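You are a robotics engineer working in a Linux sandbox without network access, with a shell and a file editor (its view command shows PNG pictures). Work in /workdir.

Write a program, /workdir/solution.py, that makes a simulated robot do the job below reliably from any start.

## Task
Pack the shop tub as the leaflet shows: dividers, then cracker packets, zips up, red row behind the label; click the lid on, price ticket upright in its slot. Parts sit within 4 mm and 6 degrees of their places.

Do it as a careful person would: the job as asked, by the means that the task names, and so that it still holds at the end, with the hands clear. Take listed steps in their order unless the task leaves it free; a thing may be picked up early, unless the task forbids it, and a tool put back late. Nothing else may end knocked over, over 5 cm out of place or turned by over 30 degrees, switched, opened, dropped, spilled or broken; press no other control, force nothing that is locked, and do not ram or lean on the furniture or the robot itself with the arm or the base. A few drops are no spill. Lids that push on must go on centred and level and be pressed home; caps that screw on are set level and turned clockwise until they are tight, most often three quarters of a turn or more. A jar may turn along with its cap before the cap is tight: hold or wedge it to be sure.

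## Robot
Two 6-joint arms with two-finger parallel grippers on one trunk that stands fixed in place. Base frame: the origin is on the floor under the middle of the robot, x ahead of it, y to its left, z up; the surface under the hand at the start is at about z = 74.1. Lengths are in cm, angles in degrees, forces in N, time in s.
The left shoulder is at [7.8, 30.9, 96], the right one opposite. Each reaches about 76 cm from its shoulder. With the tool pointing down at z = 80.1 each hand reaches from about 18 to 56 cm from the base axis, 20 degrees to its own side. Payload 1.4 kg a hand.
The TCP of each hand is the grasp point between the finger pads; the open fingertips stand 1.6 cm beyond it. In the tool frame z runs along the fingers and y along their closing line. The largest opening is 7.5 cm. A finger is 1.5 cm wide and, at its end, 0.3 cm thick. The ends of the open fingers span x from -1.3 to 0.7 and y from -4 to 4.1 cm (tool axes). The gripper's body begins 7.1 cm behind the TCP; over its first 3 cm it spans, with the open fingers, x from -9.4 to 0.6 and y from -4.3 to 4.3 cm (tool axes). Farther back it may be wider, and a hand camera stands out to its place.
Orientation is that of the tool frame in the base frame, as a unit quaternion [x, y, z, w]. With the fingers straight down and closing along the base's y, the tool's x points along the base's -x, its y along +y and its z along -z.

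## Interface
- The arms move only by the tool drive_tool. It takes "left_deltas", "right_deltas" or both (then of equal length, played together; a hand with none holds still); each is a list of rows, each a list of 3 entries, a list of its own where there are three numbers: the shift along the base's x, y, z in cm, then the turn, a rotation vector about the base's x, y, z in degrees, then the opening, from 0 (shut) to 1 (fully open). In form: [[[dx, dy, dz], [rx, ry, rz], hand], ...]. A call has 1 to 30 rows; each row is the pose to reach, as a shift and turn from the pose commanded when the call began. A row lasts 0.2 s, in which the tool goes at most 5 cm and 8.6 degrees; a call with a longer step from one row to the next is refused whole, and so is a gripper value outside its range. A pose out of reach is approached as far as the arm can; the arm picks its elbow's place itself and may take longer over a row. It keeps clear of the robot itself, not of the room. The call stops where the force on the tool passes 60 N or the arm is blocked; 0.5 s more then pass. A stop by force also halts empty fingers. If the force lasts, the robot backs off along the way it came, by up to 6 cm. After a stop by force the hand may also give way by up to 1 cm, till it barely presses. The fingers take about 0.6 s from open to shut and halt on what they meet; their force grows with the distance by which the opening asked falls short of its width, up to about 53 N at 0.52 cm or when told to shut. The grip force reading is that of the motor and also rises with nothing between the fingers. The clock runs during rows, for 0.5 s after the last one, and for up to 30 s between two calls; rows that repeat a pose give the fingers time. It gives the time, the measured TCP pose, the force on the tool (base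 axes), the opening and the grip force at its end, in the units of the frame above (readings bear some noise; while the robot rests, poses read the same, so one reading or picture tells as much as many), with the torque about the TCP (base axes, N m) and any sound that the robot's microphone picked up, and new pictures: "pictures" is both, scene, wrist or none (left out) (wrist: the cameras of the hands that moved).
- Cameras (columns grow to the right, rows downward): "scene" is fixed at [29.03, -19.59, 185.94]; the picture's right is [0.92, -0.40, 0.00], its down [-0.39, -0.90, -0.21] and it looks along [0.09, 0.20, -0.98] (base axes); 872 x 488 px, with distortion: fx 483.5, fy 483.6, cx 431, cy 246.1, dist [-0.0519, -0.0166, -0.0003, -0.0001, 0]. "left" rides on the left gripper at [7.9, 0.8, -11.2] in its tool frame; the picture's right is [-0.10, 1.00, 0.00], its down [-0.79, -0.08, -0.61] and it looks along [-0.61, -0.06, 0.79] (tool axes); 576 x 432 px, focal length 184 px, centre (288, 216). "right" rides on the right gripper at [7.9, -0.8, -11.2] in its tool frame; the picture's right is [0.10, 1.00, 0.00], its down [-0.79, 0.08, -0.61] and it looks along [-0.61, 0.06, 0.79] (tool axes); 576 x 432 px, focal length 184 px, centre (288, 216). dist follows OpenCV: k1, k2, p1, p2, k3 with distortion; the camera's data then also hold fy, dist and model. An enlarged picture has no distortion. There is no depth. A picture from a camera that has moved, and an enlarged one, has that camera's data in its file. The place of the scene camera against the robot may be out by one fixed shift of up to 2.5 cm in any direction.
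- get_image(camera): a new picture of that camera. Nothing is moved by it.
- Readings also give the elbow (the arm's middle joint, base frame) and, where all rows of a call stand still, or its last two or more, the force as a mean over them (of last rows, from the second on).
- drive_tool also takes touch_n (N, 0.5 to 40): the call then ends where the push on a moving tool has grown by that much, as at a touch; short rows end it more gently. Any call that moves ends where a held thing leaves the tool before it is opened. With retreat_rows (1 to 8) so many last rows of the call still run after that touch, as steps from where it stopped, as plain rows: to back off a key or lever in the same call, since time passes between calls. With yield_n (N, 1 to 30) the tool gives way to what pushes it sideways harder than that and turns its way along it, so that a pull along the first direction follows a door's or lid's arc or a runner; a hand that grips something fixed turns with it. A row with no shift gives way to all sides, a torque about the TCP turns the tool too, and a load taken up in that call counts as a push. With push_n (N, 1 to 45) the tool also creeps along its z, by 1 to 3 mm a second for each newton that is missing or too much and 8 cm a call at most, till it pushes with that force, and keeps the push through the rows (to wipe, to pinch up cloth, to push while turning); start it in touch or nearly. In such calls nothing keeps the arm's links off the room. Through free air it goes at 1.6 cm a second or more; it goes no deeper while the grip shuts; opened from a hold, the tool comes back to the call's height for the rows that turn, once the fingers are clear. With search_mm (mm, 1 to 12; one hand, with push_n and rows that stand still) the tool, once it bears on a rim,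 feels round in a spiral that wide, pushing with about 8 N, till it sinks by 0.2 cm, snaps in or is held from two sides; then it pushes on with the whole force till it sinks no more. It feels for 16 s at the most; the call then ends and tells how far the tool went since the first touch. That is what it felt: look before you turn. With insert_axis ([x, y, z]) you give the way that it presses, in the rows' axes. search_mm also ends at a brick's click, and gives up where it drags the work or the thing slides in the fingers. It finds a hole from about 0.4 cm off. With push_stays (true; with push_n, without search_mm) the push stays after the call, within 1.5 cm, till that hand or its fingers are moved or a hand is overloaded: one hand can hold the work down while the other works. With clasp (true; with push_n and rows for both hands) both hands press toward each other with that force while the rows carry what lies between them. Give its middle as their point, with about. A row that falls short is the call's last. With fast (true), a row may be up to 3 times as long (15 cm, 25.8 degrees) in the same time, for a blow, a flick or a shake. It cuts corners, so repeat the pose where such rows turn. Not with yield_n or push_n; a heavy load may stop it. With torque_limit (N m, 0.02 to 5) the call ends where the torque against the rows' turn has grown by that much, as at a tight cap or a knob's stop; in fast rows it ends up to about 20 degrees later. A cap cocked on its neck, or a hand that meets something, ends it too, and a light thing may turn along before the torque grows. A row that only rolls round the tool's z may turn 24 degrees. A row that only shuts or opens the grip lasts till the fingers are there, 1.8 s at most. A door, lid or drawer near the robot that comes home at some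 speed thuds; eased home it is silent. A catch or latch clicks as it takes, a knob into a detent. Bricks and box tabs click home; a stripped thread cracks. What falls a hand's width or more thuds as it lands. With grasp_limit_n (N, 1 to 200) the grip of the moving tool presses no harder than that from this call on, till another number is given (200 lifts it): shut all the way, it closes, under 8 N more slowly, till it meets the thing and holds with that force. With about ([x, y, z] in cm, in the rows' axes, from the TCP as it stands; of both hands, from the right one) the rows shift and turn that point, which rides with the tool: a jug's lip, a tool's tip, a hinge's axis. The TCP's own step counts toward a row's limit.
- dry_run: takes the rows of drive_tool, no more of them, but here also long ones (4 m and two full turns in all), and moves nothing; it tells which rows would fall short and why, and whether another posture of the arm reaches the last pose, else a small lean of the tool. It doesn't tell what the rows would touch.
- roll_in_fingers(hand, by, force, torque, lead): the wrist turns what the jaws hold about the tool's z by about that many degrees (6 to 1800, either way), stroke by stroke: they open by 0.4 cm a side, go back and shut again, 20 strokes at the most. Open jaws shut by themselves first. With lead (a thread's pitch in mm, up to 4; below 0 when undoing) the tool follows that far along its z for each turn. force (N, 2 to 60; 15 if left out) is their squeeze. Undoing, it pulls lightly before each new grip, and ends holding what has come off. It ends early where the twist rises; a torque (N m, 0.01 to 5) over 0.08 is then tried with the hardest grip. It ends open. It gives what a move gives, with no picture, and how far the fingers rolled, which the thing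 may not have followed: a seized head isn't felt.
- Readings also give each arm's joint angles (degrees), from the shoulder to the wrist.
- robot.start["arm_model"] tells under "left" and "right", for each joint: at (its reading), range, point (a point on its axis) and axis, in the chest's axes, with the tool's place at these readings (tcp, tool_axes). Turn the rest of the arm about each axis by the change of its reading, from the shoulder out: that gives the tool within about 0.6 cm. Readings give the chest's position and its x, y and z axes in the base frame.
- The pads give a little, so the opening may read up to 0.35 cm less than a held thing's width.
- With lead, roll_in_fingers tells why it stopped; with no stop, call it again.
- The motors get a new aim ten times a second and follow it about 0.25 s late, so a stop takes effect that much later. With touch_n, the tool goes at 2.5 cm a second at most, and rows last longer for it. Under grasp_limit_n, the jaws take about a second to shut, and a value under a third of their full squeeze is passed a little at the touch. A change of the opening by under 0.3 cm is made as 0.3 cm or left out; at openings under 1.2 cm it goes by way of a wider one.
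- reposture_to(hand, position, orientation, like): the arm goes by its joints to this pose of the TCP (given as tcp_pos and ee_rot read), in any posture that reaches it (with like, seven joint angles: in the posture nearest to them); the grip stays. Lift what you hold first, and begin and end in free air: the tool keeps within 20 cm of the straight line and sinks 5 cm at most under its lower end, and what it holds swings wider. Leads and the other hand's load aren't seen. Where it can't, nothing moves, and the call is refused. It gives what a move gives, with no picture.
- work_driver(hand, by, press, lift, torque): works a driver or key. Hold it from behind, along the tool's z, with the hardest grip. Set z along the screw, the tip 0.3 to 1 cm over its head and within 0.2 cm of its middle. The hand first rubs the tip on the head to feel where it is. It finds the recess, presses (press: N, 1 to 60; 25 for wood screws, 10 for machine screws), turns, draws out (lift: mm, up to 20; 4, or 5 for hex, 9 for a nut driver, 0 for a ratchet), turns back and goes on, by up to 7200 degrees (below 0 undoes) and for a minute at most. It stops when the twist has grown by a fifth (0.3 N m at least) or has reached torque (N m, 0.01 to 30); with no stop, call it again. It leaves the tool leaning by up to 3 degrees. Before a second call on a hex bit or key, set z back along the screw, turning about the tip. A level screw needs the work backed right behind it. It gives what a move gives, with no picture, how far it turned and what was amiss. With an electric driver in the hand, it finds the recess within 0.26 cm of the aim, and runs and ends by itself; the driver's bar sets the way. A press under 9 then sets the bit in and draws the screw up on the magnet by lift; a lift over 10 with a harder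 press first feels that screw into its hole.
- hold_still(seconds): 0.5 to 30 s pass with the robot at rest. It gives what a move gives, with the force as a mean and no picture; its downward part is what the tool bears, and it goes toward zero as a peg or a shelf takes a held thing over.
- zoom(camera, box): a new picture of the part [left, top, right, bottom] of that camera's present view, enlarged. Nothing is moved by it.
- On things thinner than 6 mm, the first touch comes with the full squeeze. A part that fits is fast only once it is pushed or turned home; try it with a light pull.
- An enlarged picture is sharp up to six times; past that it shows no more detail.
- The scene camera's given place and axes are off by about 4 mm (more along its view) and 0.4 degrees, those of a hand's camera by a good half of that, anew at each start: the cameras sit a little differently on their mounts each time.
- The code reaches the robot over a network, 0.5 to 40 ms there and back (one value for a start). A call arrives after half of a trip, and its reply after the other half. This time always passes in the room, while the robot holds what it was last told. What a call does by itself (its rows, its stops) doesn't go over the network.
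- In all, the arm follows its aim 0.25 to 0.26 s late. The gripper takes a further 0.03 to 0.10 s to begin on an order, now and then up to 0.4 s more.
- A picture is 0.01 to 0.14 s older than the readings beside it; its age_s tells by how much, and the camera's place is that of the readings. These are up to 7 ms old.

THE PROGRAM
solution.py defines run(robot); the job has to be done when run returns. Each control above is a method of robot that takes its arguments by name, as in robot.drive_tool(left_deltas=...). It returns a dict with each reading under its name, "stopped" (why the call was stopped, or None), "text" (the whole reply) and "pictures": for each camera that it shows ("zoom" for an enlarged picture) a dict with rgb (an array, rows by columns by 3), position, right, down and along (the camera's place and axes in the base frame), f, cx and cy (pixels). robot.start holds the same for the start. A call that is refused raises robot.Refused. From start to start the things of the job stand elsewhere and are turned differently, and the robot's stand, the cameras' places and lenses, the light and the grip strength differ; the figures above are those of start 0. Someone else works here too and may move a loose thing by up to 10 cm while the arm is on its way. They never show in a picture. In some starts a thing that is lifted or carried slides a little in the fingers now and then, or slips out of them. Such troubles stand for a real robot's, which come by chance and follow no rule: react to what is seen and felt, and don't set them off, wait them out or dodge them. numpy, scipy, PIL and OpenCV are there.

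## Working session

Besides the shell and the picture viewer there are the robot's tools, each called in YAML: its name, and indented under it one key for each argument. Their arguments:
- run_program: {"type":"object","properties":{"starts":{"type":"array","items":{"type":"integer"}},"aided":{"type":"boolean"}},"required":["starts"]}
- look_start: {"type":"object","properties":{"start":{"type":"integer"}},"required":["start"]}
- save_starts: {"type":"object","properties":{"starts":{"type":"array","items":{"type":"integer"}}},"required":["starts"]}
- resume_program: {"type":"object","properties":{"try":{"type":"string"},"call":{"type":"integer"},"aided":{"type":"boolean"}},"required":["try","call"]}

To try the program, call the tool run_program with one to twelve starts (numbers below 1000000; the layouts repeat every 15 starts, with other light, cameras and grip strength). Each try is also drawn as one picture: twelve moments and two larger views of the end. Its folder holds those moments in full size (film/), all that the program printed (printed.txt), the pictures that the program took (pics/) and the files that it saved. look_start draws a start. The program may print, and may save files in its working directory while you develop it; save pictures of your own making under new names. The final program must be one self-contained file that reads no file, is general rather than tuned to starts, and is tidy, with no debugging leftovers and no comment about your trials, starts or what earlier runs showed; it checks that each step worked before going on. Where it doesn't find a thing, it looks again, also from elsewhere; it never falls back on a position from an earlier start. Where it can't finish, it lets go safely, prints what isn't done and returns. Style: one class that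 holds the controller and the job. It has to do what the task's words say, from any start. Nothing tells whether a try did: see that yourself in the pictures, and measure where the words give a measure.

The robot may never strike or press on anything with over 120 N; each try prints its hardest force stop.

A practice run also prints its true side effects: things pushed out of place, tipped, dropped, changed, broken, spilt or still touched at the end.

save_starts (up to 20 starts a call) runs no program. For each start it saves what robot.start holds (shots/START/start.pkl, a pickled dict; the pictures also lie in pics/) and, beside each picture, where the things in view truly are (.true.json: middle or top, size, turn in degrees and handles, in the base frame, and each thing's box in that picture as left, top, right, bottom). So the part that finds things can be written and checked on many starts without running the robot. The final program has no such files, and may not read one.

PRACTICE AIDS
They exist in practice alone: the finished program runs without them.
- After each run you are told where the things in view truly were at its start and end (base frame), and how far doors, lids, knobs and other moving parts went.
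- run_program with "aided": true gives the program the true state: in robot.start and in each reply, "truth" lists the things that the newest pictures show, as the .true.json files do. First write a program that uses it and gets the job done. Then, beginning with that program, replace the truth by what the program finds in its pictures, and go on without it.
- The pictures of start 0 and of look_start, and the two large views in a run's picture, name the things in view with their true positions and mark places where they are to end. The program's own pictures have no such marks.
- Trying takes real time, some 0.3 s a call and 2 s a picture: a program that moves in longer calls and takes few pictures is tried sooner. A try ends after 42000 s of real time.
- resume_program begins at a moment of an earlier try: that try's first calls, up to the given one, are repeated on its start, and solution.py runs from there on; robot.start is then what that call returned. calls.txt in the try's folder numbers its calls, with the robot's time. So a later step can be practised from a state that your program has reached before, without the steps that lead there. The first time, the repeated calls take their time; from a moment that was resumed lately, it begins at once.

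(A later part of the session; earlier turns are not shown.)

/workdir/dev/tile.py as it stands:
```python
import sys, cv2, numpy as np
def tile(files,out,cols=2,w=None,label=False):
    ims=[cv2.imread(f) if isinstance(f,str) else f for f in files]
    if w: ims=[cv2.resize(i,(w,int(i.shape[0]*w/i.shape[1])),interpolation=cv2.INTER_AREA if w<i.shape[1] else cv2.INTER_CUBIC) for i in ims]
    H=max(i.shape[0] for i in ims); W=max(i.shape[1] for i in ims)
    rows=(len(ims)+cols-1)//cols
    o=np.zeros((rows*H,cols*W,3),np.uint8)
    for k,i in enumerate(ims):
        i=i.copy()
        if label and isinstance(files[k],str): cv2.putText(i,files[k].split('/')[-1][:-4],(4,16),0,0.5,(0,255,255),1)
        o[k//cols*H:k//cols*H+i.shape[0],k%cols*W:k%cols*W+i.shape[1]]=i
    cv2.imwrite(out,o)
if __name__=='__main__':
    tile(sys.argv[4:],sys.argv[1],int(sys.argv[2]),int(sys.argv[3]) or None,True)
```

```bash
cd /workdir; cat src/c_vision.py; cat src/b_shapes.py
```

```text
# ---------------------------------------------------------------- fitting models to pictures

def project(view, points):
    return view.focal * points[..., :2] / np.maximum(points[..., 2:], .5) + view.centre


def channels(rgb):
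    return np.concatenate([rgb, rgb.min(-1, keepdims=True), rgb.max(-1, keepdims=True)], -1)


def hidden(points, eye, blocks):
    rays = eye - points
    rays[np.abs(rays) < 1e-6] = 1e-6
    enter = (blocks[None, :, :, 0] + .03 - points[:, None]) / rays[:, None]
    leave = (blocks[None, :, :, 1] - .03 - points[:, None]) / rays[:, None]
    near, far = np.minimum(enter, leave).max(2), np.maximum(enter, leave).min(2)
    return ((far > near) & (far > 0) & (near < 1)).any(1)


def showing(edges, blocks, pose):
    """The samples that their own thing does not hide; pose is the thing's in the camera's frame."""
    eye = inverse(pose)[:3, 3]
    rays = eye - edges[:, POINT]
    edges = edges[(rays * edges[:, FACE]).sum(1) * (rays * edges[:, OTHER]).sum(1) <= 0]
    return edges[~hidden(edges[:, POINT], eye, blocks)]


def bulge(edges, scale):
    """How many px a rounded or thin edge shows beside its middle line; blur widens the thinnest."""
    return np.hypot(edges[:, RADIUS] * scale, .9 * (edges[:, RADIUS] > 0))


def outline(view, edges, pose):
    """Where samples lie in the picture, the way in which their tint rises, and their px per cm."""
    points = apply(pose, edges[:, POINT])
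    spot = project(view, points)
    along, inward = ((project(view, points + .01 * way @ pose[:3, :3].T) - spot) * 100
                     for way in (edges[:, ALONG], -edges[:, FACE] - edges[:, OTHER]))
    lengthwise = np.linalg.norm(along, axis=-1) + 1e-9
    normal = along[..., ::-1] * (-1, 1) / lengthwise[..., None]
    normal *= np.where((inward * normal).sum(-1) < 0, -1, 1)[..., None]
    scale = view.focal / np.maximum(points[..., 2], .5)
    return spot - normal * bulge(edges, scale)[:, None], normal, scale, lengthwise


def visible(view, shape, pose):
    edges = showing(shape.edges, shape.inner, pose)
    spot, _, scale, lengthwise = outline(view, edges, pose)
    inside = ((spot > 4) & (spot < np.array(view.rgb.shape[1::-1]) - 5)).all(1)
    edges = edges[inside & (scale < view.focal / 2) & (lengthwise > .2 * scale)]
    for cover, blocks in view.covers:
        back = inverse(cover)
        edges = edges[~hidden(apply(back @ pose, edges[:, POINT]), back[:3, 3], blocks)]
    return edges


def match(view, edges, pose, reach):
    """For each sample the best edge across it within reach px: its place, normal and quality."""
    spot, normal, scale, lengthwise = outline(view, edges, pose)
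    across = np.arange(-reach - 6, reach + 6.1, .5)
    along = np.linspace(-.2, .2, 5) * lengthwise[:, None]
    grid = (spot[:, None, None] + across[:, None] * normal[:, None, None]
            + along[:, :, None, None] * (normal[:, ::-1] * (1, -1))[:, None, None])
    grid = grid.astype(np.float32).reshape(len(spot), -1, 2)
    strips = cv2.remap(view.rgb, grid[..., 0], grid[..., 1], cv2.INTER_LINEAR, borderMode=cv2.BORDER_REPLICATE)
    strips = channels(strips.reshape(len(spot), 5, len(across), 3).mean(1))
    profiles = np.einsum('noc,nmc->mno', strips, TINT_MIX[edges[:, TINT].astype(int)])
    answer = gaussian_filter1d(profiles, 2., order=1).max(0) * 5
    bars = edges[:, BAR] > 0
    if bars.any():
        smooth = gaussian_filter1d(profiles[0, bars], 2.)
        flank = np.round(np.clip(1.6 * edges[bars, BAR] * scale[bars], 3, 9) + 1).astype(int)[:, None]
        low, high = (np.take_along_axis(smooth, np.clip(np.arange(len(across)) + way * flank, 0, len(across) - 1), 1)
                     for way in (-1, 1))
        answer[bars] = smooth - (low + high) / 2 - np.abs(high - low) / 4
    peak = (answer > np.roll(answer, 1, 1)) & (answer >= np.roll(answer, -1, 1)) & (np.abs(across) <= reach)
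    merit = peak * np.maximum(answer, 0) ** .7 * np.exp(-.7 * (across / reach) ** 2)
    rows, best = np.arange(len(spot)), np.clip(merit.argmax(1), 1, len(across) - 2)
    before, top, after = (answer[rows, best + k] for k in (-1, 0, 1))
    offset = across[best] + .25 * np.clip((before - after) / np.minimum(before - 2 * top + after, -1e-6), -1, 1)
    quality = (merit[rows, best] > 0) * np.clip((top - 2) / 8, 0, 1) * edges[:, WEIGHT]
    return spot + offset[:, None] * normal, normal, quality


def linearise(view, edges, pose, spots, normal):
    """How far the spots lie from the samples in px, and how a twist of the pose changes that."""
    points = apply(pose, edges[:, POINT])
    scale = view.focal / np.maximum(points[:, 2], .5)
    slope = np.c_[normal, -(normal * points[:, :2]).sum(1) / points[:, 2]] * scale[:, None] @ pose[:3, :3]
    miss = ((spots - project(view, points)) * normal).sum(1) + bulge(edges, scale)
    return miss, np.c_[slope, np.cross(edges[:, POINT], slope)], scale


def fit(view, shape, expected, spread, pose=None, reach=None):
    """Fits a model near its expected pose; score is the share of its visible edges that agree."""
    pose = start = expected if pose is None else pose
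    prior = np.linalg.inv(spread + 1e-9 * np.eye(6))
    edges = visible(view, shape, pose)
    if reach is None and len(edges):
        _, slope, _ = linearise(view, edges, pose, *outline(view, edges, pose)[:2])
        reach = np.clip(2.5 * np.sqrt(((slope @ spread) * slope).sum(1).mean()), 4, 26)
    while len(edges) > 5:
        spots, normal, quality = match(view, edges, pose, round(reach))
        width, anchor = max(.5, reach / 3), expected if reach < 2.5 else start
        for _ in range(5):
            miss, slope, scale = linearise(view, edges, pose, spots, normal)
            slack = np.maximum(width, edges[:, ROUGH] * scale / 2)
            noise = 6 * (width ** 2 + (6 * edges[:, ROUGH] ** 2 * scale) ** 2)
            weight = quality / (1 + (miss / slack) ** 2) ** 2 / noise
            information, pull = slope.T @ (slope * weight[:, None]), slope.T @ (weight * miss)
            step = np.linalg.solve(information + prior, pull - prior @ untwist(inverse(anchor) @ pose))
            pose = pose @ twist(step)
        if reach < 2.5:
            agreed = (quality * (np.abs(miss) < np.maximum(1.2, edges[:, ROUGH] * scale))).sum()
            away, shown = untwist(inverse(expected) @ pose), edges[:, WEIGHT].sum()
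            return Record(pose=pose, information=information, pull=pull - information @ step, agreed=agreed,
                          shown=shown, score=agreed / shown, surprise=away @ prior @ away)
        reach *= .68
        edges = visible(view, shape, pose)
    return Record(pose=pose, information=np.zeros((6, 6)), pull=np.zeros(6), agreed=0, shown=0, score=0, surprise=0)


def direction_maps(view, tint, slack):
    """For 16 directions: how clearly the tint rises that way near each px, less mere clutter."""
    plane = cv2.GaussianBlur(channels(view.rgb) @ TINT_MIX[tint, 0], (0, 0), 1.)
    gx, gy = (cv2.Sobel(plane, cv2.CV_32F, *way, ksize=3) / 8 for way in ((1, 0), (0, 1)))
    strength = np.clip((np.hypot(gx, gy) - .8) / 3, 0, 1)
    angle = np.arctan2(gy, gx)
    disc = cv2.getStructuringElement(cv2.MORPH_ELLIPSE, (2 * slack + 1, 2 * slack + 1))
    maps = np.array([cv2.GaussianBlur(cv2.dilate(strength * (np.cos(angle - k * np.pi / 8) > .95), disc), (0, 0),
                                      slack / 2) for k in range(16)])
    return maps - .7 * maps.mean(0)


def search(view, shape, poses, places, slack, count):
    """The likeliest of the poses (in the camera's frame) when moved to each of the places."""
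    maps, found = {}, []
    size = np.array(view.rgb.shape[1::-1])
    for pose in poses:
        edges = showing(shape.edges, shape.inner, frame(pose[:3, :3], pose[:3, 3] + places.mean(0)))
        edges = edges[np.linspace(0, len(edges) - 1, min(len(edges), 130)).astype(int)]
        points = apply(pose, edges[:, POINT]) + places[:, None]
        spot = project(view, points)
        along, inward = (project(view, points + .01 * way @ pose[:3, :3].T) - spot
                         for way in (edges[:, ALONG], -edges[:, FACE] - edges[:, OTHER]))
        side = np.sign(inward[..., 1] * along[..., 0] - inward[..., 0] * along[..., 1])
        way = np.round(np.arctan2(side * along[..., 0], -side * along[..., 1]) * 8 / np.pi).astype(int) % 16
        inside = ((spot >= 0) & (spot < size - 1)).all(-1) & (points[..., 2] > 2)
        column, row = np.clip(spot + .5, 0, size - 1).astype(int).transpose(2, 0, 1)
        total = np.zeros(len(places))
        for tint in np.unique(edges[:, TINT]).astype(int):
            if tint not in maps:
                maps[tint] = direction_maps(view, tint, slack)
            own = edges[:, TINT] == tint
            total += (maps[tint][way[:, own], row[:, own], column[:, own]] * inside[:, own]) @ edges[own, WEIGHT]
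        total /= edges[:, WEIGHT].sum()
        found += [(total[k], frame(pose[:3, :3], pose[:3, 3] + places[k])) for k in np.argsort(-total)[:3 * count]]
    best = []
    for _, pose in sorted(found, key=lambda item: -item[0]):
        if all(np.linalg.norm(untwist(inverse(pose) @ other) / sigmas(1.8, 12)) > 1 for other in best):
            best.append(pose)
            if len(best) == count:
                break
    return best


# ---------------------------------------------------------------- making out a fallen part

def wrinkles(first, second):
    """Points on grey, patterned surfaces, from two views taken a little apart."""
    def blur(plane, size=2.5):
        return cv2.GaussianBlur(plane, (0, 0), size)

    one, two = (np.tanh((blur(plane, .7) - blur(plane)) / .06)
                for plane in (np.log(view.rgb.mean(2) + 10) for view in (first, second)))
    rows, columns = np.indices(one.shape)
    rays = np.dstack([(np.dstack([columns, rows]) - first.centre) / first.focal, np.ones(one.shape)])
    rays = rays @ first.eye[:3, :3].T
    rays /= np.minimum(rays[..., 2:], -.1)
    levels, likeness = ORIGIN[2] - first.eye[2, 3] + np.arange(-1, 16, .2), []
    for level in levels:
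        spots = project(second, apply(inverse(second.eye), first.eye[:3, 3] + rays * level))
        other = cv2.remap(two, spots.astype(np.float32), None, cv2.INTER_LINEAR)
        likeness.append(blur(one * other) / np.sqrt((blur(one ** 2) + .005) * (blur(other ** 2) + .005)))
    colour = blur(first.rgb, 1.)
    plain = blur(np.float32(np.ptp(colour, axis=2) < .22 * colour.max(2)), 1.5) > .85
    sure = (np.max(likeness, axis=0) > .85) & plain
    return first.eye[:3, 3] + rays[sure] * levels[np.argmax(likeness, axis=0)[sure], None]


def tinted(view, tint, points):
    """For each point, from 0 to 1, how much more of a tint the view shows there than round about."""
    plane = channels(view.rgb) @ TINT_MIX[tint, 0]
    near, wide = (cv2.GaussianBlur(plane, (0, 0), size) for size in (2, view.focal / 7))
    spots = project(view, apply(inverse(view.eye), points))
    return np.clip(map_coordinates(near - wide, spots.T[::-1], order=0) / 40, 0, 1)


def thinned(points):
    """One point for each small cube that holds several."""
    _, cubes, counts = np.unique(points // .4, axis=0, return_inverse=True, return_counts=True)
    sums = np.zeros((len(counts), 3))
    np.add.at(sums, cubes.ravel(), points)
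    return (sums / counts[:, None])[counts > 4]


def cells_of(space, points):
    return np.ravel_multi_index(((points - space.low) / space.step + .5).astype(int).T, space.size, 'clip').T


def rate_sheets(views, space, sheet, poses):
    """How well the views bear out a rectangle at each pose: by edges along its rim and points on its faces."""
    turns = Rotation.from_rotvec(poses[:, 3:]).as_matrix().transpose(0, 2, 1)
    rim, faces, halo = (poses[:, None, :3] + points @ turns for points in (sheet.rim, sheet.faces, 1.5 * sheet.rim))
    cells, inner = cells_of(space, rim), cells_of(space, faces)
    total = space.skin[inner].mean(1) - .5 * space.skin[cells_of(space, halo)].mean(1)
    total -= np.maximum(space.taken[inner].mean(1) - .25, 0) + np.maximum(ORIGIN[2] - .3 - rim[..., 2].min(1), 0)
    total += .12 * np.exp(-np.square(rim - sheet.last)[..., :2].mean((1, 2)) / 5)
    for view in views:
        spot = project(view, apply(inverse(view.eye), rim))
        sides = spot.reshape(len(spot), 4, -1, 2)
        x, y = (sides[:, :, -1] - sides[:, :, 0]).T
        sense = np.sign(x[0] * y[1] - y[0] * x[1])
        way = np.round(np.arctan2(sense * x, -sense * y).T * 8 / np.pi).astype(int) % 16
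        within = np.clip(spot, 0, np.array(view.rgb.shape[1::-1]) - 1)
        column, row = (within + .5).astype(int).transpose(2, 0, 1)
        shown = view.open[cells] & (within == spot).all(-1)
        total += np.where(shown, view.maps[way.repeat(sides.shape[2], 1), row, column], .08).mean(1) / len(views)
    return total


def scatter(rng, space, half, last):
    """Batches of poses in a space: on the table's top, under the last known pose, and anyhow."""
    size, far = (20000, 3), space.low + space.step * np.array(space.size)
    for batch in range(40):
        middles = rng.uniform(space.low + (3, 3, 0), far - 3, size)
        turns = Rotation.from_quat(rng.normal(size=(len(middles), 4)))
        if batch < 4:
            tipped = Rotation.from_rotvec(batch % 2 * 90 * DEG * U)
            turns = Rotation.from_rotvec(rng.uniform(0, 2 * np.pi, size) * W) * tipped
            middles[:, 2] = ORIGIN[2] + half[2 - batch % 2]
        elif batch < 8:
            turns = Rotation.from_rotvec(rng.normal(0, 12 * DEG, size)) * Rotation.from_matrix(last[:3, :3])
            middles[:, :2] = rng.normal(last[:3, 3], 1.2, size)[:, :2]
        yield np.c_[middles, turns.as_rotvec()]


def sift(views, space, edges, last, count):
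    """The likeliest poses of a flat thing that has fallen from the last known one, each both ways up."""
    rng, tint = np.random.default_rng(0), int(edges[0, TINT])
    points = edges[edges[:, TINT] == tint, POINT]
    half = np.ptp(points, axis=0) / 2
    thin, last = half.argmin(), last @ shift(*points.max(0) - half)
    corners = np.insert([(-1, -1), (1, -1), (1, 1), (-1, 1), (-1, -1)], thin, 0, axis=1) * half
    rim = np.vstack([np.linspace(start, end, 11)[1::2] for start, end in zip(corners, corners[1:])])
    face, depth = np.vstack([.75 * rim, .35 * rim[1::3]]), .8 * half * (np.arange(3) == thin)
    sheet = Record(rim=rim, faces=np.vstack([face + depth, face - depth]), last=apply(last, rim))
    for view in views:
        view.maps = direction_maps(view, tint, int(np.clip(.45 * view.focal / (view.eye[2, 3] - ORIGIN[2]), 2, 9)))
    pool = [poses[np.argsort(-rate_sheets(views, space, sheet, poses))[:100]]
            for poses in scatter(rng, space, half, last)]
    poses = np.vstack(pool)
    rates = rate_sheets(views, space, sheet, poses)
    for stride in np.geomspace(.8, .15, 60):
        tried = poses + stride * sigmas(.65, 10) * rng.normal(size=poses.shape)
        gain = np.maximum(rate_sheets(views, space, sheet, tried) - rates, 0)
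        poses[gain > 0], rates = tried[gain > 0], rates + gain
    best = []
    for pose in map(twist, poses[np.argsort(-rates)]):
        if len(best) < count and all(cdist(apply(pose, corners), apply(other, corners)).min(0).max() > 1.5
                                     for other in best):
            best.append(pose)
    return [pose @ turn(U, over) @ shift(*half - points.max(0)) for pose in best for over in (0, 180)]


def fit_skin(points, pose, spread, width):
    """Draws a packet's skin to the points near it; gives the pose, its spread and the points' number."""
    expected, prior = pose, np.linalg.inv(spread)
    for _ in range(4):
        local = apply(inverse(pose), points)
        heights = local @ SKIN.equations[:, :3].T + SKIN.equations[:, 3]
        miss, normal = heights.max(1), SKIN.equations[heights.argmax(1), :3]
        slope, near = np.c_[normal, np.cross(local, normal)], np.exp(-(miss / width) ** 2)
        information = slope.T @ (slope * near[:, None]) / (12 * width ** 2) + prior
        pull = slope.T @ (near * miss) / (12 * width ** 2) - prior @ untwist(inverse(expected) @ pose)
        pose = pose @ twist(np.linalg.solve(information, pull))
    return pose, np.linalg.inv(information), near.sum()


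def fit_all(views, points, shape, pose):
    """Fits a model to points on its skin and to views, the fullest first; a merit of 1 is a clear find."""
    def fullness(view):
        return np.linalg.det(np.cov(project(view, apply(inverse(view.eye) @ pose, shape.edges[:, POINT])).T))

    for size in (1., .7, .45, .3):
        spread, agreed, shown = np.diag(sigmas(.6 * size, 6 * size) ** 2), 0., 15. * len(views)
        pose, spread, covered = fit_skin(points, pose, spread, .2 + size / 3)
        for view in sorted(views, key=fullness, reverse=True):
            found = fit(view, shape, inverse(view.eye) @ pose, spread)
            pose, spread = view.eye @ found.pose, np.linalg.inv(np.linalg.inv(spread) + found.information)
            spread += np.diag(sigmas(.07, .25) ** 2)
            agreed, shown = agreed + found.agreed, shown + found.shown
    return Record(pose=pose, merit=1.4 * agreed / shown + covered / 400)

# ---------------------------------------------------------------- edge models
# A thing's axes: u along its length, v across (the tub's label faces -v), w up from its foot.

# A tint mixes red, green, blue, and the least and the greatest of the three. Some have two mixes, for
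# different grounds: the one that shows the stronger edge counts.
TINTS = {'green': [(-1, 1, 0, 0, 0)], 'blue': [(-1, 0, 1, 0, 0)], 'red': [(1, -1, 0, 0, 0)],
         'yellow': [(.7, .5, -1, 0, 0), (.4, .4, -1.5, 0, 0)], 'pale': [(-.2, .2, 1, 0, 0), (0, 0, 0, 1.2, -1.2)],
         'bright': [(.33, .34, .33, 0, 0)], 'pink': [(.7, -1.3, .6, 0, 0)], 'grey': [(0, 0, 0, 1.3, -1)],
         'scarlet': [(.6, -1, 0, 0, 0), (.4, 0, -1, 0, 0)], 'white': [(0, 0, 0, 1.3, -.9), (0, 0, 0, 1.5, -1.5)]}
TINT_MIX = np.array([(mixes[0], mixes[-1]) for mixes in TINTS.values()], np.float32)
POINT, ALONG, FACE, OTHER = (slice(k, k + 3) for k in (0, 3, 6, 9))
TINT, BAR, WEIGHT, RADIUS, ROUGH = range(12, 17)

TUB = Record(length=9.44, width=5.98, height=9.64, floor=.32, groove=3.02, row=2.91, cell=6.17)
PLATE = Record(long=9.085, short=5.615, height=5.3, half=.1)
PACKET = Record(width=2.7, half=1.01, height=8.48,
                skin=[(2.76, .03, 8.38), (2.63, .03, -.16), (2.08, .41, -.05), (0, .48, -.04), (2.17, .72, 1.15),
                      (2.06, .84, 4.49), (0, .96, 1.37), (0, 1., 5.12), (1.63, .99, 3.4)])
SKIN = ConvexHull([(end * u, side * v, w) for u, v, w in PACKET.skin for end in (-1, 1) for side in (-1, 1)])
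TRAY = Record(pitch=6.85, row=4.81, foot=.585, height=3.44)
RACK = Record(pitch=2.5, foot=.585, height=1.73, length=4.13)
TICKET = Record(width=2.92, height=4.83, band=3.87)
LID = Record(length=9.86, width=6.35, height=.9, ridge=3.53, half=.77, top=2.9, seat=9.15, floor=1.7)
NEAR_SITE = on_table(34, 0) @ turn(W, -90)
COLOURS = 'red', 'orange', 'green', 'white'


def edge(start, end, face, tint, other=ZERO, bar=0., weight=1., radius=0., rough=.05, step=.5):
    """Samples of an edge whose tint falls toward face; with other, only where it is an outline."""
    start, end = np.array(start, float), np.array(end, float)
    length = np.linalg.norm(end - start)
    count = max(1, round(length / step))
    points = start + (end - start) * ((np.arange(count) + .5) / count)[:, None]
    rest = np.r_[(end - start) / length, face, other, list(TINTS).index(tint), bar, weight, radius, rough]
    return np.c_[points, np.tile(rest, (count, 1))]


def model(edges=(), blocks=(), convex=False, panes=()):
    """Edge samples, blocks (u0, u1, v0, v1, w0, w1) that hide what lies behind, and panes that do not."""
    blocks, panes = (np.sort(np.array(boxes, float).reshape(-1, 3, 2), axis=2) for boxes in (blocks, panes))
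    return Record(edges=np.vstack([np.zeros((0, 17)), *edges]), blocks=blocks, inner=blocks[:0] if convex else blocks,
                  solids=np.vstack([blocks, panes]))


def placed(shape, pose, panes=()):
    edges = shape.edges.copy()
    edges[:, POINT] = apply(pose, edges[:, POINT])
    for part in (ALONG, FACE, OTHER):
        edges[:, part] = edges[:, part] @ pose[:3, :3].T
    return model([edges], apply(pose, shape.blocks.transpose(0, 2, 1)).transpose(0, 2, 1), not len(shape.inner), panes)


def joined(*shapes):
    return model([shape.edges for shape in shapes], np.vstack([shape.blocks for shape in shapes]))


def plate_model(length, height, tint, tops, bottoms, notches=(), upright=True):
    """Of an upright plate the top shows as a lit bar; else it is an outline like the other sides."""
    half, edges = PLATE.half, []
    for side in (-1, 1):
        v = side * half
        edges += [edge((a, 0, height), (b, 0, height), side * V, tint, radius=.085) if upright
                  else edge((a, v, height), (b, v, height), W, tint, side * V) for a, b in tops]
        edges += [edge((a, v, 0), (b, v, 0), -W, tint, side * V, weight=.6) for a, b in bottoms]
        for end in (-1, 1):
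            edges.append(edge((end * length, v, .5), (end * length, v, height - .5), end * U, tint, side * V, step=.3))
            edges += [edge((u - end * .15, v, low), (u - end * .15, v, high), end * U, tint, side * V, weight=.5)
                      for u, low, high in notches]
    return model(edges, [(-length, length, -half, half, 0, height)])


def long_model(upright=True):
    return plate_model(PLATE.long, PLATE.height, 'yellow', [(-8.7, 8.7)], [(-8.6, -3.6), (-2.4, 2.4), (3.6, 8.6)],
                       [(u, .5, 2.5) for u in (-TUB.groove, TUB.groove)], upright)


def short_model(upright=True):
    return plate_model(PLATE.short, PLATE.height, 'blue', [(-5.3, -3.4), (-2.4, -.5), (.5, 2.4), (3.4, 5.3)],
                       [(-5.2, 5.2)], [(u, 2.9, 4.8) for u in (-TUB.row, 0, TUB.row)], upright)


def ticket_model(upright=True):
    """Where it lies anyhow, its red band and its price tell which way up it is."""
    width, height, band = TICKET.width, TICKET.height, TICKET.band
    card = plate_model(width, height, 'pale', [(-2.7, 2.7)], [(-2.7, 2.7)])
    edges = [plate_model(width, band, 'white', [], [(-2.7, 2.7)]).edges]
    lines = (2.7, height, W, 'scarlet'), (2.7, band, W, 'white'), (2.1, 3.36, -W, 'bright'), (2.1, 1.7, W, 'bright')
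    edges += [edge((-u, v, w), (u, v, w), face, tint, rough=.08)
              for v in (-PLATE.half, PLATE.half) for u, w, face, tint in lines]
    return card if upright else model(edges, card.blocks)


def rack_model():
    edges, blocks = [], []
    for slot in range(-3, 3):
        for side in (-1, 1):
            near, far = (slot * RACK.pitch + side * v for v in (.165, .853))
            blocks.append((-RACK.length, RACK.length, near, far, 0, RACK.height))
            edges += [edge((-3.8, v, RACK.height), (3.8, v, RACK.height), face, 'bright', weight=.3, step=.9)
                      for v, face in ((near, -side * V), (far, side * V))]
    return model(edges, blocks)


def tray_model():
    length, outer, inner, top, edges, blocks = 10.42, 1.617, 1.139, TRAY.height, [], []
    for row in range(4):
        v = (row - 1.5) * TRAY.row
        for side in (-1, 1):
            edges.append(edge((-length, v + side * outer, top), (length, v + side * outer, top), side * V, 'green',
                              step=.7))
            edges += [edge((u - 2.9, v + side * inner, top), (u + 2.9, v + side * inner, top), -side * V, 'green',
                           step=.7) for u in (-TRAY.pitch, 0, TRAY.pitch)]
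            edges += [edge((side * u, v - 1, top), (side * u, v + 1, top), side * face, 'green', step=.3)
                      for u, face in ((3.08, -U), (3.70, U), (9.82, -U), (length, U))]
            blocks += [(-length, length, v + side * inner, v + side * outer, 0, top),
                       (side * 9.82, side * length, v - outer, v + outer, 0, top)]
    return model(edges, blocks, panes=[(-length, length, -8.85, 8.85, 0, top)])


def packet_model():
    """A pillow: wherever its skin turns away from the eye, it shows greyer than what lies behind."""
    width, half, height = PACKET.width, PACKET.half, PACKET.height
    edges = []
    for face, corners in enumerate(SKIN.simplices):
        for k, other in enumerate(SKIN.neighbors[face]):
            normals, (start, end) = SKIN.equations[[face, other], :3], SKIN.points[np.delete(corners, k)]
            over_hollow = abs(start[1] - end[1]) > .1 and max(start[2], end[2]) > 7
            if face < other and normals[0] @ normals[1] < .999 and not over_hollow:
                edges.append(edge(start, end, normals[0], 'grey', normals[1], rough=.09, step=.35))
    edges += [edge((u, 0, 7.2), (u, 0, 8.3), np.sign(u) * U, 'grey', np.sign(v) * V, rough=.09, step=.3)
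              for u, v, _ in SKIN.points[:4]]
    return model(edges, [(-2.2, 2.2, -half, half, 0, 6.4), (-width, width, -.4, .4, 0, height)], True)


def tub_model():
    length, width, edges, walls = 9.33, 5.845, [], []
    for side in (-1, 1):
        for w, weight in ((9.546, 1.), (.15, .5)):
            edges.append(edge((-9, side * width, w), (9, side * width, w), V, 'pale', bar=.2, weight=weight))
            edges.append(edge((side * length, -5.5, w), (side * length, 5.5, w), U, 'pale', bar=.2, weight=weight))
        edges.append(edge((side * 4.18, -6, 1.2), (side * 4.18, -6, 3.5), side * U, 'red', step=.3))
        edges.append(edge((-3.9, -6, 2.35 + side * 1.45), (3.9, -6, 2.35 + side * 1.45), side * W, 'red'))
        walls += [(-length, length, side * width - .12, side * width + .12, 0, TUB.height),
                  (side * length - .12, side * length + .12, -width, width, 0, TUB.height)]
    floor = -length, length, -width, width, 0, TUB.floor
    return model(edges, [(-4.1, 4.1, -5.97, -5.87, 1., 3.7)], panes=[floor, *walls])


def lid_model():
    radius, edges = .35, []
    length, width = LID.length - radius, LID.width - radius
    for side in (-1, 1):
        for w, face in ((LID.height - radius, W), (radius, -W)):
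            edges.append(edge((-9, side * width, w), (9, side * width, w), side * V, 'pink', face, radius=radius))
            edges.append(edge((side * length, -5.6, w), (side * length, 5.6, w), side * U, 'pink', face, radius=radius))
    return model(edges, [(-LID.length, LID.length, -LID.width, LID.width, 0, LID.height),
                         (-LID.ridge, LID.ridge, -LID.half, LID.half, LID.height, LID.top)], True)


def hand_model(opening):
    levels = [(1.7, .4, -1.6, .45), (.4, -.9, -2.7, .7), (-.9, -2.4, -3.9, 1.25), (-2.4, -4, -5.2, 1.8),
              (-4, -5.6, -6.5, 2.4)]
    blocks = [(back, .75, side * (opening / 2 - .05), side * (opening / 2 + thick), low, high)
              for low, high, back, thick in levels for side in (-1, 1)]
    return model([], blocks + [(-9.4, .8, -5.5, 5.5, -20, -5.6)])


def hand_points(opening, spacing=2.5):
    boxes = [*hand_model(opening).blocks[:-1], ((-9.4, .8), (-5, 5), (-12, -7)), ((5.5, 10), (-3, 3), (-14, -9.9))]
    return np.vstack([box_points(box, spacing) for box in boxes])
```

```bash
cd /workdir; cat dev/off.py; echo ------; cat dev/e7.py; echo ------; cat dev/ed.py; echo -----; cat build.sh; ls runs/141_start188 runs/141_start191 | tr '\n' ' ' | cut -c1-3000; du -sh runs/* | sort -h | tail
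```

```text
"""offline helpers: import solution (dev build) and load saved views"""
import sys,gzip,pickle,numpy as np,cv2,os
sys.path.insert(0,'/workdir'); sys.path.insert(0,'/workdir/dev')
import types
S=types.ModuleType('S')
import glob
src=''.join(open(f).read() for f in sorted(glob.glob('/workdir/src/*.py')))+open('/workdir/dev/hook.py').read()
exec(compile(src,'solution','exec'),S.__dict__)
S.print=print
globals().update({k:v for k,v in S.__dict__.items() if not k.startswith('__') and k!='print'})
from tile import tile
def load(run,n):
    st,name,f,c=pickle.load(gzip.open('/workdir/runs/%s/v%03d.pkl'%(run,n)))
    s=Packer.__new__(Packer); s.__dict__.update(st)
    S.reshape(s); S.addsag(s)
    rgb=cv2.imread('/workdir/runs/%s/v%03d.png'%(run,n))[:,:,::-1].astype(np.float32).copy()
    return s,Record(arm=getattr(s,name),rgb=rgb,focal=f,centre=c,covers=[])
def canvas(v,g=.75): return np.clip(255*(v.rgb[:,:,::-1]/255)**g,0,255).astype(np.uint8).copy()
def state(run,name):
    s=Packer.__new__(Packer); s.__dict__.update(pickle.load(open('/workdir/runs/%s/%s.pkl'%(run,name),'rb'))); S.reshape(s); S.addsag(s); return s
------
class D3(Dev):
    when=None
    def drive(s,arm,path,grip=None,**o):
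        if s.when is not None and s.carried(arm) is not None:
            n,frac=s.when; s.when=(n-1,frac) if n else None
            if n==0:
                k=max(1,int(len(path)*frac)); path=list(path)+[path[-1]]*6
                if k>12: Dev.drive(s,arm,path[:k-8]); path=path[k-8:]; k=8
                rows=[]
                for i,j in enumerate(path[:k+3]):
                    p=forward(arm.chain,j)@arm.rest; rows.append([(p[:3,3]-arm.reading[:3,3]).tolist(),(turn_vector(p[:3,:3]@arm.reading[:3,:3].T)/DEG).tolist(),(.15+arm.width/7.5)*(i>=k)])
                arm.grip=rows[-1][2]; s.read(s.robot.drive_tool(**{arm.name+'_deltas':rows},pictures='none',fast=True))
                raise Slipped('x')
        return Dev.drive(s,arm,path,grip,**o)
    def truth(s,part):
        T=[t for c in ('scene','left','right') for t in s.robot.get_image(camera=c).get('truth') or [] if all(w in t['name'] for w in part.name.split())]
        k=1+s.mean[s.scale[0]]; tub=[t for t in s.robot.get_image(camera='scene').get('truth') or [] if t['name']=='shop tub']
        if not T or not tub: return
        mid=(apply(s.pose(part),part.hull.mean(1))-apply(s.pose(s.tub),(0,0,TUB.height/2)))*k+tub[0]['centre']
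        t=min(T,key=lambda t:np.linalg.norm(mid-t['centre'])); print('# truth err',(mid-t['centre']).round(1),'yaw',t['yaw'],'tilt',t['tilt'],'' if np.linalg.norm(mid-t['centre'])<1.2 else sorted({(*t['centre'],t['yaw'],t['tilt']) for t in T}))
    def hunt(s,part):
        if s.now>getattr(s,'limit',1e9): raise TimeoutError
        try: Dev.hunt(s,part)
        finally: s.truth(part)
def drops(s,steps,first=0,last=99,rng=None):
    rng=rng or np.random.default_rng(int(np.asarray(s.robot.start['pictures']['scene']['rgb']).sum())); out=[]
    steps=[int(rng.choice(k)) for k in steps]
    for i,(name,step) in enumerate(s.steps()):
        if first<=i<=last:
            print('=== STEP',i,name); s.step=i; t=s.now
            if i in steps: s.when=w=(int(rng.choice([0,1,1,1,2])),round(rng.uniform(.1,1),2)); print('# drop',w)
            s.limit=t+1100
            try: r=s.attempt(step)
            except TimeoutError: r=True
            s.when=None
            if i in steps or r: out.append('%d:%.0fs%s'%(i,s.now-t,' FAIL' if r else ''))
            s.save(('fail%02d' if r else 's%02d')%i)
            if r: break
    s.report(); _print(*out); audit(s)
def say(*a):
    print(*a)
    if not a[0].startswith(('SLIP','SETB')): _print(*a)
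class D4(D3):
    skip=True
    def hunt(s,part):
        if s.skip: s.skip=False; [s.park(a,FAR_POST) for a in s.arms]
        else: D3.hunt(s,part)
def experiment(robot):
    s=auto(robot,D4); s.when=None; s.skip=s.resumed.startswith('hunted'); drops(s,[],s.step,s.step,np.random.default_rng(0))
------
def sub(p,old,new,count=1):
    s=open(p).read(); assert old in s,(p,old); open(p,'w').write(s.replace(old,new,count))
def between(p,a,b,new):
    s=open(p).read(); i=s.index(a); j=s.index(b,i); open(p,'w').write(s[:i]+new+s[j:])
A,B,C,D,E=('/workdir/src/%s.py'%n for n in ('a_geo','b_shapes','c_vision','d_core','e_job'))
-----
#!/bin/sh
# ./build.sh        -> final program;  ./build.sh dev/e1.py -> with dev hooks
cd /workdir
if [ -n "$1" ]; then cat src/*.py dev/hook.py "$1" > solution.py; else cat src/*.py > solution.py; fi
python3 -m pyflakes solution.py 2>/dev/null | head; python3 -c "import ast;ast.parse(open('solution.py').read())"
runs/141_start188: calls.txt film film.png hunt126.pkl hunt134.pkl hunt181.pkl hunt189.pkl hunt200.pkl hunt208.pkl hunt219.pkl hunt227.pkl hunt273.pkl hunt281.pkl hunt321.pkl hunt327.pkl hunt348.pkl hunt356.pkl hunt364.pkl hunt372.pkl hunt380.pkl hunt386.pkl hunt394.pkl hunt400.pkl hunt408.pkl hunt416.pkl hunted1134.pkl hunted311.pkl hunted457.pkl hunted530.pkl hunted598.pkl hunted744.pkl hunted878.pkl log.txt o001.jpg o002.jpg o003.jpg o004.jpg o005.jpg o006.jpg o007.jpg o008.jpg o010.jpg o012.jpg o014.jpg o015.jpg o016.jpg o017.jpg o018.jpg o019.jpg o020.jpg o021.jpg o022.jpg o023.jpg o024.jpg o025.jpg o026.jpg o027.jpg o028.jpg o029.jpg o030.jpg o031.jpg o032.jpg o033.jpg o034.jpg o035.jpg o036.jpg o037.jpg o038.jpg o039.jpg o040.jpg o041.jpg o042.jpg o043.jpg o044.jpg o045.jpg o046.jpg o047.jpg o048.jpg o049.jpg o050.jpg o051.jpg o052.jpg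 o053.jpg o054.jpg o055.jpg o056.jpg o057.jpg o058.jpg o059.jpg o060.jpg o061.jpg o062.jpg o063.jpg o064.jpg o065.jpg o066.jpg o067.jpg o068.jpg o069.jpg o070.jpg o071.jpg o072.jpg o073.jpg o074.jpg o075.jpg o076.jpg o077.jpg o078.jpg o079.jpg o080.jpg o081.jpg o082.jpg o083.jpg o084.jpg o085.jpg o086.jpg o087.jpg o088.jpg o089.jpg o090.jpg o091.jpg o092.jpg o093.jpg o094.jpg o095.jpg o096.jpg o097.jpg o098.jpg o099.jpg o100.jpg o101.jpg o102.jpg o103.jpg o104.jpg o105.jpg o106.jpg o107.jpg o108.jpg o109.jpg o110.jpg o111.jpg o112.jpg o113.jpg o114.jpg o115.jpg o116.jpg o117.jpg o118.jpg o119.jpg o120.jpg o121.jpg o122.jpg o123.jpg o124.jpg o125.jpg o126.jpg o127.jpg o128.jpg o129.jpg o130.jpg o131.jpg o132.jpg o133.jpg o134.jpg o135.jpg o136.jpg o137.jpg o138.jpg o139.jpg o140.jpg o141.jpg o142.jpg o143.jpg o144.jpg o145.jpg o146.jpg o147.jpg o148.jpg o149.jpg o150.jpg o151.jpg o152.jpg o153.jpg o154.jpg o155.jpg o156.jpg o157.jpg o158.jpg o159.jpg o160.jpg o161.jpg o162.jpg o163.jpg o164.jpg o165.jpg o166.jpg o167.jpg o168.jpg o169.jpg o170.jpg o171.jpg o172.jpg o173.jpg o174.jpg o175.jpg o176.jpg o177.jpg o178.jpg o179.jpg o180.jpg o181.jpg o182.jpg o183.jpg o184.jpg o185.jpg o186.jpg o187.jpg o188.jpg o189.jpg o190.jpg o191.jpg o192.jpg o193.jpg o194.jpg o195.jpg o196.jpg o197.jpg o198.jpg o199.jpg o200.jpg o201.jpg o202.jpg o203.jpg o204.jpg o205.jpg o206.jpg o207.jpg o208.jpg o209.jpg o210.jpg o211.jpg o212.jpg o213.jpg o214.jpg o215.jpg o216.jpg o217.jpg o218.jpg o219.jpg o220.jpg o221.jpg o222.jpg o223.jpg o224.jpg o225.jpg o226.jpg o227.jpg o228.jpg o229.jpg o230.jpg o231.jpg o232.jpg o233.jpg o234.jpg o235.jpg o236.jpg o237.jpg o238.jpg o239.jpg o240.jpg o241.jpg o242.jpg o243.jpg o244.jpg o245.jpg o246.jpg o247.jpg o248.jpg o249.jpg o250.jpg o251.jpg o252.jpg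 o253.jpg o254.jpg o255.jpg o256.jpg o257.jpg o258.jpg o259.jpg o260.jpg o261.jpg o262.jpg o263.jpg o264.jpg o265.jpg o266.jpg o267.jpg o268.jpg o269.jpg o270.jpg o271.jpg o272.jpg o273.jpg o274.jpg o275.jpg o276.jpg o277.jpg o278.jpg o279.jpg o280.jpg o281.jpg o282.jpg o283.jpg o284.jpg o285.jpg o286.jpg o287.jpg o288.jpg o289.jpg o290.jpg o29
95M	runs/068_start141
98M	runs/068_start144
101M	runs/068_start138
116M	runs/068_start160
486M	runs/141_start194
574M	runs/141_start192
576M	runs/141_start190
621M	runs/141_start188
690M	runs/141_start191
761M	runs/141_start189
```

```bash
cd /workdir; cp -r src src_bak16; grep -n "home" src/*.py | cut -c1-170; rm -rf runs/141_start*/pics runs/141_start*/o[0-9]*.jpg runs/141_start*/v[0-9]*; du -sh /workdir; cat dev/hook.py | cut -c1-260
```

```text
src/e_job.py:31:            part.home = self.rack, shift(0, slot * RACK.pitch, RACK.foot)
src/e_job.py:32:            self.assume(part, *part.home, sigmas(.05, .3))
src/e_job.py:34:            part.home = self.tray, shift((k % 3 - 1) * TRAY.pitch, (k // 3 - 1.5) * TRAY.row, TRAY.foot)
src/e_job.py:36:            self.assume(part, *part.home, sigmas(.1, 1.))
src/e_job.py:257:        pockets = [packet.home[1] for packet in self.packets if packet.parent is not self.tray]
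src/e_job.py:711:    def home_in(self, arm, part, grasp):
src/e_job.py:737:            if self.home_in(taker, part, grasp) and self.seize(taker, part, grasp, part.squeeze, (EMPTY, .8)):
4.9G	/workdir

# ================================================================ dev hooks
import pickle, time, traceback, os
np.set_printoptions(precision=2, suppress=True, linewidth=200)
def xyz(T): return np.r_[T[:3,3],heading(T)].round(2)
def six(T):
    e=untwist(T); return np.r_[e[:3],e[3:]/DEG].round(2)
def draw(im,view,shape,pose):
    e=visible(view,shape,pose)
    if not len(e): return
    x,n,sc,_=outline(view,e,pose); y,_,q=match(view,e,pose,3)
    for a,b,m,qq,w,s in zip(x,y,n,q,e[:,WEIGHT],sc):
        t=np.array([-m[1],m[0]])*2; c=(0,255,0) if qq>.3*w and np.linalg.norm(a-b)<max(1.2,.05*s) else (0,0,255)
        cv2.line(im,tuple(((a-t)*16).astype(int)),tuple(((a+t)*16).astype(int)),c,1,cv2.LINE_AA,4)
_print=print; _log=[]
def print(*a,**k):
    if not _log: _log.append(open('log.txt','w'))
    _print(*a,file=_log[0],flush=True)
def say(*a): print(*a); _print(*a)
def reshape(s):
    if hasattr(s,'level'):
        for a in s.arms: s.mean[a.base[2]]-=s.mean[s.level[0]]*(1+s.mean[s.scale[0]])
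        J=np.eye(len(s.mean)); J[s.level[0]]=0
        for a in s.arms: J[a.base[2],s.level[0]]=-1
        s.covariance=J@s.covariance@J.T; del s.level
        for p in [s.site]+[getattr(t,'origin',None) for t in s.things]:
            if p is not None: p[2,3]=74
    M={'tub':tub_model,'rack':rack_model,'tray':tray_model,'lid':lid_model,'ticket':ticket_model,'short divider':short_model,'long divider':long_model}; C={}
    for t in s.things:
        k=t.name if t.name in M else 'p'
        if k=='tub' and t.hull[2,1]>10: t.shape=placed(lid_model(),shift(z=LID.seat),[(-TUB.length,TUB.length,-TUB.width,TUB.width,0,TUB.height)]); continue
        if k not in C: C[k]=M.get(k,packet_model)()
        t.shape=C[k]; t.__dict__.setdefault('fallen',False)
        if k in('ticket','short divider','long divider'): t.shapes=C[k],M[k](False); t.shape=t.shapes[t.fallen]
        else: t.shapes=[t.shape]*2
def addsag(s):
    for a in s.arms:
        if not hasattr(a,'sag'): a.sag=s.unknown([1,.6,.5,.5,.4,.4]); a.slots=np.r_[a.slots,a.sag]
class Dev(Packer):
    n=0; verbose=True
    def state(s):
        return {k:v for k,v in s.__dict__.items() if k not in('robot',)}
    def photograph(s,arm,*a,**k):
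        v=Packer.photograph(s,arm,*a,**k); s.n+=1; v.n=s.n
        v.im=v.rgb[:,:,::-1].astype(np.uint8); cv2.imwrite('v%03d.png'%s.n,v.im); v.im=np.clip(255*(v.im/255)**.75,0,255).astype(np.uint8)
        st=s.state(); st['covariance']=st['covariance'].astype(np.float64)
        import gzip; pickle.dump((st,arm.name,v.focal,v.centre),gzip.open('v%03d.pkl'%s.n,'wb',1))
        return v
    def measure(s,view,thing,*a,**k):
        f=Packer.measure(s,view,thing,*a,**k); s._f=f; s._all=getattr(s,'_all',[])[-3:]+[f]; return f
    def track(s,view,thing):
        e0=inverse(s.eye(view.arm))@s.pose(thing); s._all=[]; ok=Packer.track(s,view,thing); A=s._all
        f=s._f if ok else A[0]; s.note(view,thing,f,ok,e0,'JOLT' if ok and f is not A[0] else 'track'); s._all=[]; return ok
    def note(s,view,thing,f,ok,e0,what):
        s.cover(view,thing); draw(view.im,view,s.whole(thing),f.pose); cv2.imwrite('o%03d.jpg'%view.n,view.im)
        f.view=None; s._f=None
        print('  v%03d %s %s %s %s sc %.2f n %.0f sur %.1f d'%(view.n,view.arm.name[0],what,thing.name,'ok' if ok else 'FAIL',f.score,f.agreed,f.surprise),six(inverse(e0)@f.pose),'f %.0f'%view.focal)
    def update(s,arm,thing,found):
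        Packer.update(s,arm,thing,found); s._f=found
    def candidate(s,view,thing,*a,**k):
        t=time.time(); f,p=Packer.candidate(s,view,thing,*a,**k); s.note(view,thing,f,True,f.pose,'cand %.1fs %s'%(time.time()-t,xyz(p))); return f,p
    def read(s,reply):
        Packer.read(s,reply); s.now=reply['time_s']
        for a in s.arms: a.gf=reply[a.name+'_finger_force']
        odd=[l for l in reply.get('text','').split('\n') if l.strip() and not l.startswith(('time_s','left_','right_','chest','heard','stopped','picture')) and 'joints allow' not in l]
        if odd and reply is not s.robot.start: print('#TEXT',' | '.join(odd)[:300])
    def drive(s,arm,path,grip=None,**o):
        if not len(path): return
        goal=forward(arm.chain,path[-1])@arm.rest; r=Packer.drive(s,arm,path,grip,**o)
        if s.verbose: print('t%.1f %s'%(s.now,arm.name[0]),s.pose(arm)[:3,3].round(2),'err',np.r_[arm.reading[:3,3]-goal[:3,3],turn_vector(arm.reading[:3,:3]@goal[:3,:3].T)/DEG].round(2),'w',arm.width,'g',getattr(arm,'gf',0),'F',arm.force,{k:v for k,v in o.ite
        return r
    def make_out(s,views,part,middle,extent):
        t=time.time(); b=Packer.make_out(s,views,part,middle,extent); F=s.__dict__.pop('fits',[b,b]); i=[x is b for x in F].index(True); mid=lambda p:apply(p,part.hull.mean(1))
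        print('# made out',part.name,'v',s.n,mid(b.pose).round(1),'yaw %.0f tilt %.0f'%(heading(b.pose),np.degrees(np.arccos(b.pose[2,2]))),'M %.2f flip %.2f next %.2f'%(b.merit,F[i^1].merit,max([x.merit for x in F if np.linalg.norm(mid(x.pose)-mid(b.pose))>2]
        for v in views: draw(v.im,v,part.shape,inverse(v.eye)@b.pose); cv2.imwrite('o%03d.jpg'%v.n,v.im)
        V=[Record(rgb=v.rgb.astype(np.uint8),focal=v.focal,centre=v.centre,covers=v.covers,eye=v.eye) for v in views]
        pickle.dump((s.state(),part,middle,extent,V),open('hunt%03d.pkl'%s.n,'wb')); return b
    def safest(s,part,pose,holds,*a):
        t=time.time(); r=Packer.safest(s,part,pose,holds,*a)
        if not np.allclose(pose,s.pose(part)): return r
        print('# safest risk %.1f'%r[0],r[1] and (r[1].name,'cost %.2f op %.1f'%(r[2].cost,r[2].opening),r[2].grasp[:3,3].round(1),'z',(s.pose(part)@r[2].grasp)[:3,2].round(2)),'%.0fs'%(time.time()-t)); return r
    def make_room(s,part):
        r=Packer.make_room(s,part); print('# make_room',r); return r
    def hunt(s,part):
        Packer.hunt(s,part); s.save('hunted%d'%s.robot.calls)
    def lose(s,part):
        say('SLIP at step',getattr(s,'step',0),part.name,'t',s.now,xyz(s.pose(part))); print(traceback.format_exc()); Packer.lose(s,part); s.save('slip%d'%s.robot.calls)
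    def debug(s,*a): print(*a)
    def miss(s,part,goal):
        m=Packer.miss(s,part,goal); print('   miss',six(inverse(s.pose(s.tub)@goal)@s.pose(part)),'own',s.mean[part.slots]/sigmas(1,1)); return m
    def attempt(s,step):
        def logged():
            try: return step()
            except Exception as e: print(traceback.format_exc()); say('SETBACK step',s.step,repr(e)); raise
        return Packer.attempt(s,logged)
    def report(s):
        sd=np.sqrt(np.diag(s.covariance))
        print('scale %.4f %.4f'%(s.mean[s.scale[0]],sd[s.scale[0]]))
        for a in s.arms:
            print(a.name,'off',s.mean[a.offset],sd[a.offset],'sag',s.mean[a.sag],'base',s.mean[a.base],'seat',s.mean[a.seat]/sigmas(1,1),sd[a.seat]/sigmas(1,1))
        for t in (s.tub,s.rack,s.tray,s.lid): print(t.name,xyz(s.pose(t)))
    def save(s,name):
        pickle.dump(s.state(),open(name+'.pkl','wb')); print('SAVED',name,'t',s.now,'call',s.robot.calls)
    @classmethod
    def load(cls,robot,path):
        s=cls.__new__(cls); s.__dict__.update(pickle.load(open(path,'rb'))); s.robot=robot; reshape(s); addsag(s); s.read(robot.start); return s
class Counting:
    def __init__(s,robot): s.r=robot; s.start=robot.start; s.Refused=robot.Refused; s.calls=0
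    def __getattr__(s,k):
        def f(**o): s.calls+=1; return getattr(s.r,k)(**o)
        return f
def resume(robot,run,name):
    import re
    s=Dev.load(robot,'/workdir/runs/%s/%s.pkl'%(run,name))
    m=re.search(r'SAVED %s t \S+ call (\d+)'%name,open('/workdir/runs/%s/log.txt'%run).read()); robot.calls=int(m.group(1)) if m else 0
    return s
def play(s,first=0,last=99):
    for i,(name,step) in enumerate(s.steps()):
        if first<=i<=last:
            print('=== STEP',i,name); s.step=i
            if s.attempt(step) is not None: s.save('fail'); say('GAVE UP at',i,name); break
            s.save('s%02d'%i)
    s.report(); say('done t %.0f pics %d'%(s.now,s.n))
def audit(s):
    T={}
    for c in ('scene','left','right'):
        for t in s.robot.get_image(camera=c).get('truth') or []: T[(t['name'],*np.round(t['centre'],0))]=t
    T=list(T.values()); tub=[t for t in T if t['name']=='shop tub']
    if not tub: return
    tub=tub[0]; k=1+s.mean[s.scale[0]]; B=inverse(shift(*tub['centre'])@turn(W,tub['yaw'])); worst={}
    for t in T:
        p=apply(B,t['centre'])/k+(0,0,TUB.height/2); n=t['name']; yaw=(t['yaw']-tub['yaw']+45)%90-45
        if 'packet' in n: G=[(u*TUB.cell,(list(COLOURS).index(n.split()[0])-1.5)*TUB.row,TUB.floor+4.23) for u in(-1,0,1)]; n='packet'
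        elif 'short' in n: G=[(u*TUB.groove,0,TUB.floor+2.65) for u in(-1,1)]
        elif 'long' in n: G=[(0,u*TUB.row,TUB.floor+2.65) for u in(-1,0,1)]
        elif 'lid' in n: G=[(0,0,LID.seat+LID.top/2)]
        elif 'ticket' in n: G=[(0,0,LID.seat+LID.floor+TICKET.height/2)]
        else: continue
        d=min((p-g for g in G),key=np.linalg.norm); print('  audit',t['name'],d,'yaw %.1f tilt %.1f'%(yaw,t['tilt']))
        w=worst.setdefault(n.split()[-1][:3] if 'div' not in n else 'div',[0,0,0,0]); w[0]+=1; w[1:]=np.maximum(w[1:],(np.linalg.norm(d),abs(yaw),t['tilt']))
    say('AUDIT',' '.join('%s%d %.2f y%.0f t%.0f;'%(n,*w) for n,w in worst.items()))
def run(robot):
    t=time.time(); robot=Counting(robot)
    try: experiment(robot)
    except Exception: print(traceback.format_exc()); say(traceback.format_exc()[-300:])
    say('real %.0f s'%(time.time()-t))
def auto(robot,cls=None):
    import re,glob
    best=None
    for f in sorted(glob.glob('/workdir/runs/*/log.txt')):
        for name,t,c in re.findall(r'SAVED (\w+) t (\S+) call (\d+)',open(f).read()):
            if abs(float(t)-robot.start['time_s'])<3 and os.path.exists(f[:-7]+name+'.pkl'):
                st=pickle.load(open(f[:-7]+name+'.pkl','rb'))
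                if 'left' not in st: continue
                d=sum(np.abs(st[a].joints-np.array(robot.start[a+'_joint angles'])[JOINTS]).sum() for a in('left','right'))+abs(float(t)-robot.start['time_s'])*.1
                if best is None or d<best[0]: best=d,f.split('/')[-2],name
    say('resume',best); s=resume(robot,*best[1:])
    if cls: s.__class__=cls
    fresh=Packer.__new__(Packer); fresh.mean,fresh.covariance=np.zeros(0),np.zeros((0,0)); fresh.left,fresh.right,fresh.things=s.left,s.right,[]; fresh.prepare_job()
    for k,v in fresh.__dict__.items(): s.__dict__.setdefault(k,v)
    for t in s.things:
        f=next(f for f in fresh.things if t.name.endswith(f.name))
        for k,v in f.__dict__.items():
            if k not in t.__dict__ or k in('enough','post','rolls','opening','release','squeeze','bite','widths'): setattr(t,k,v)
    s.resumed=best[2]; return s
```

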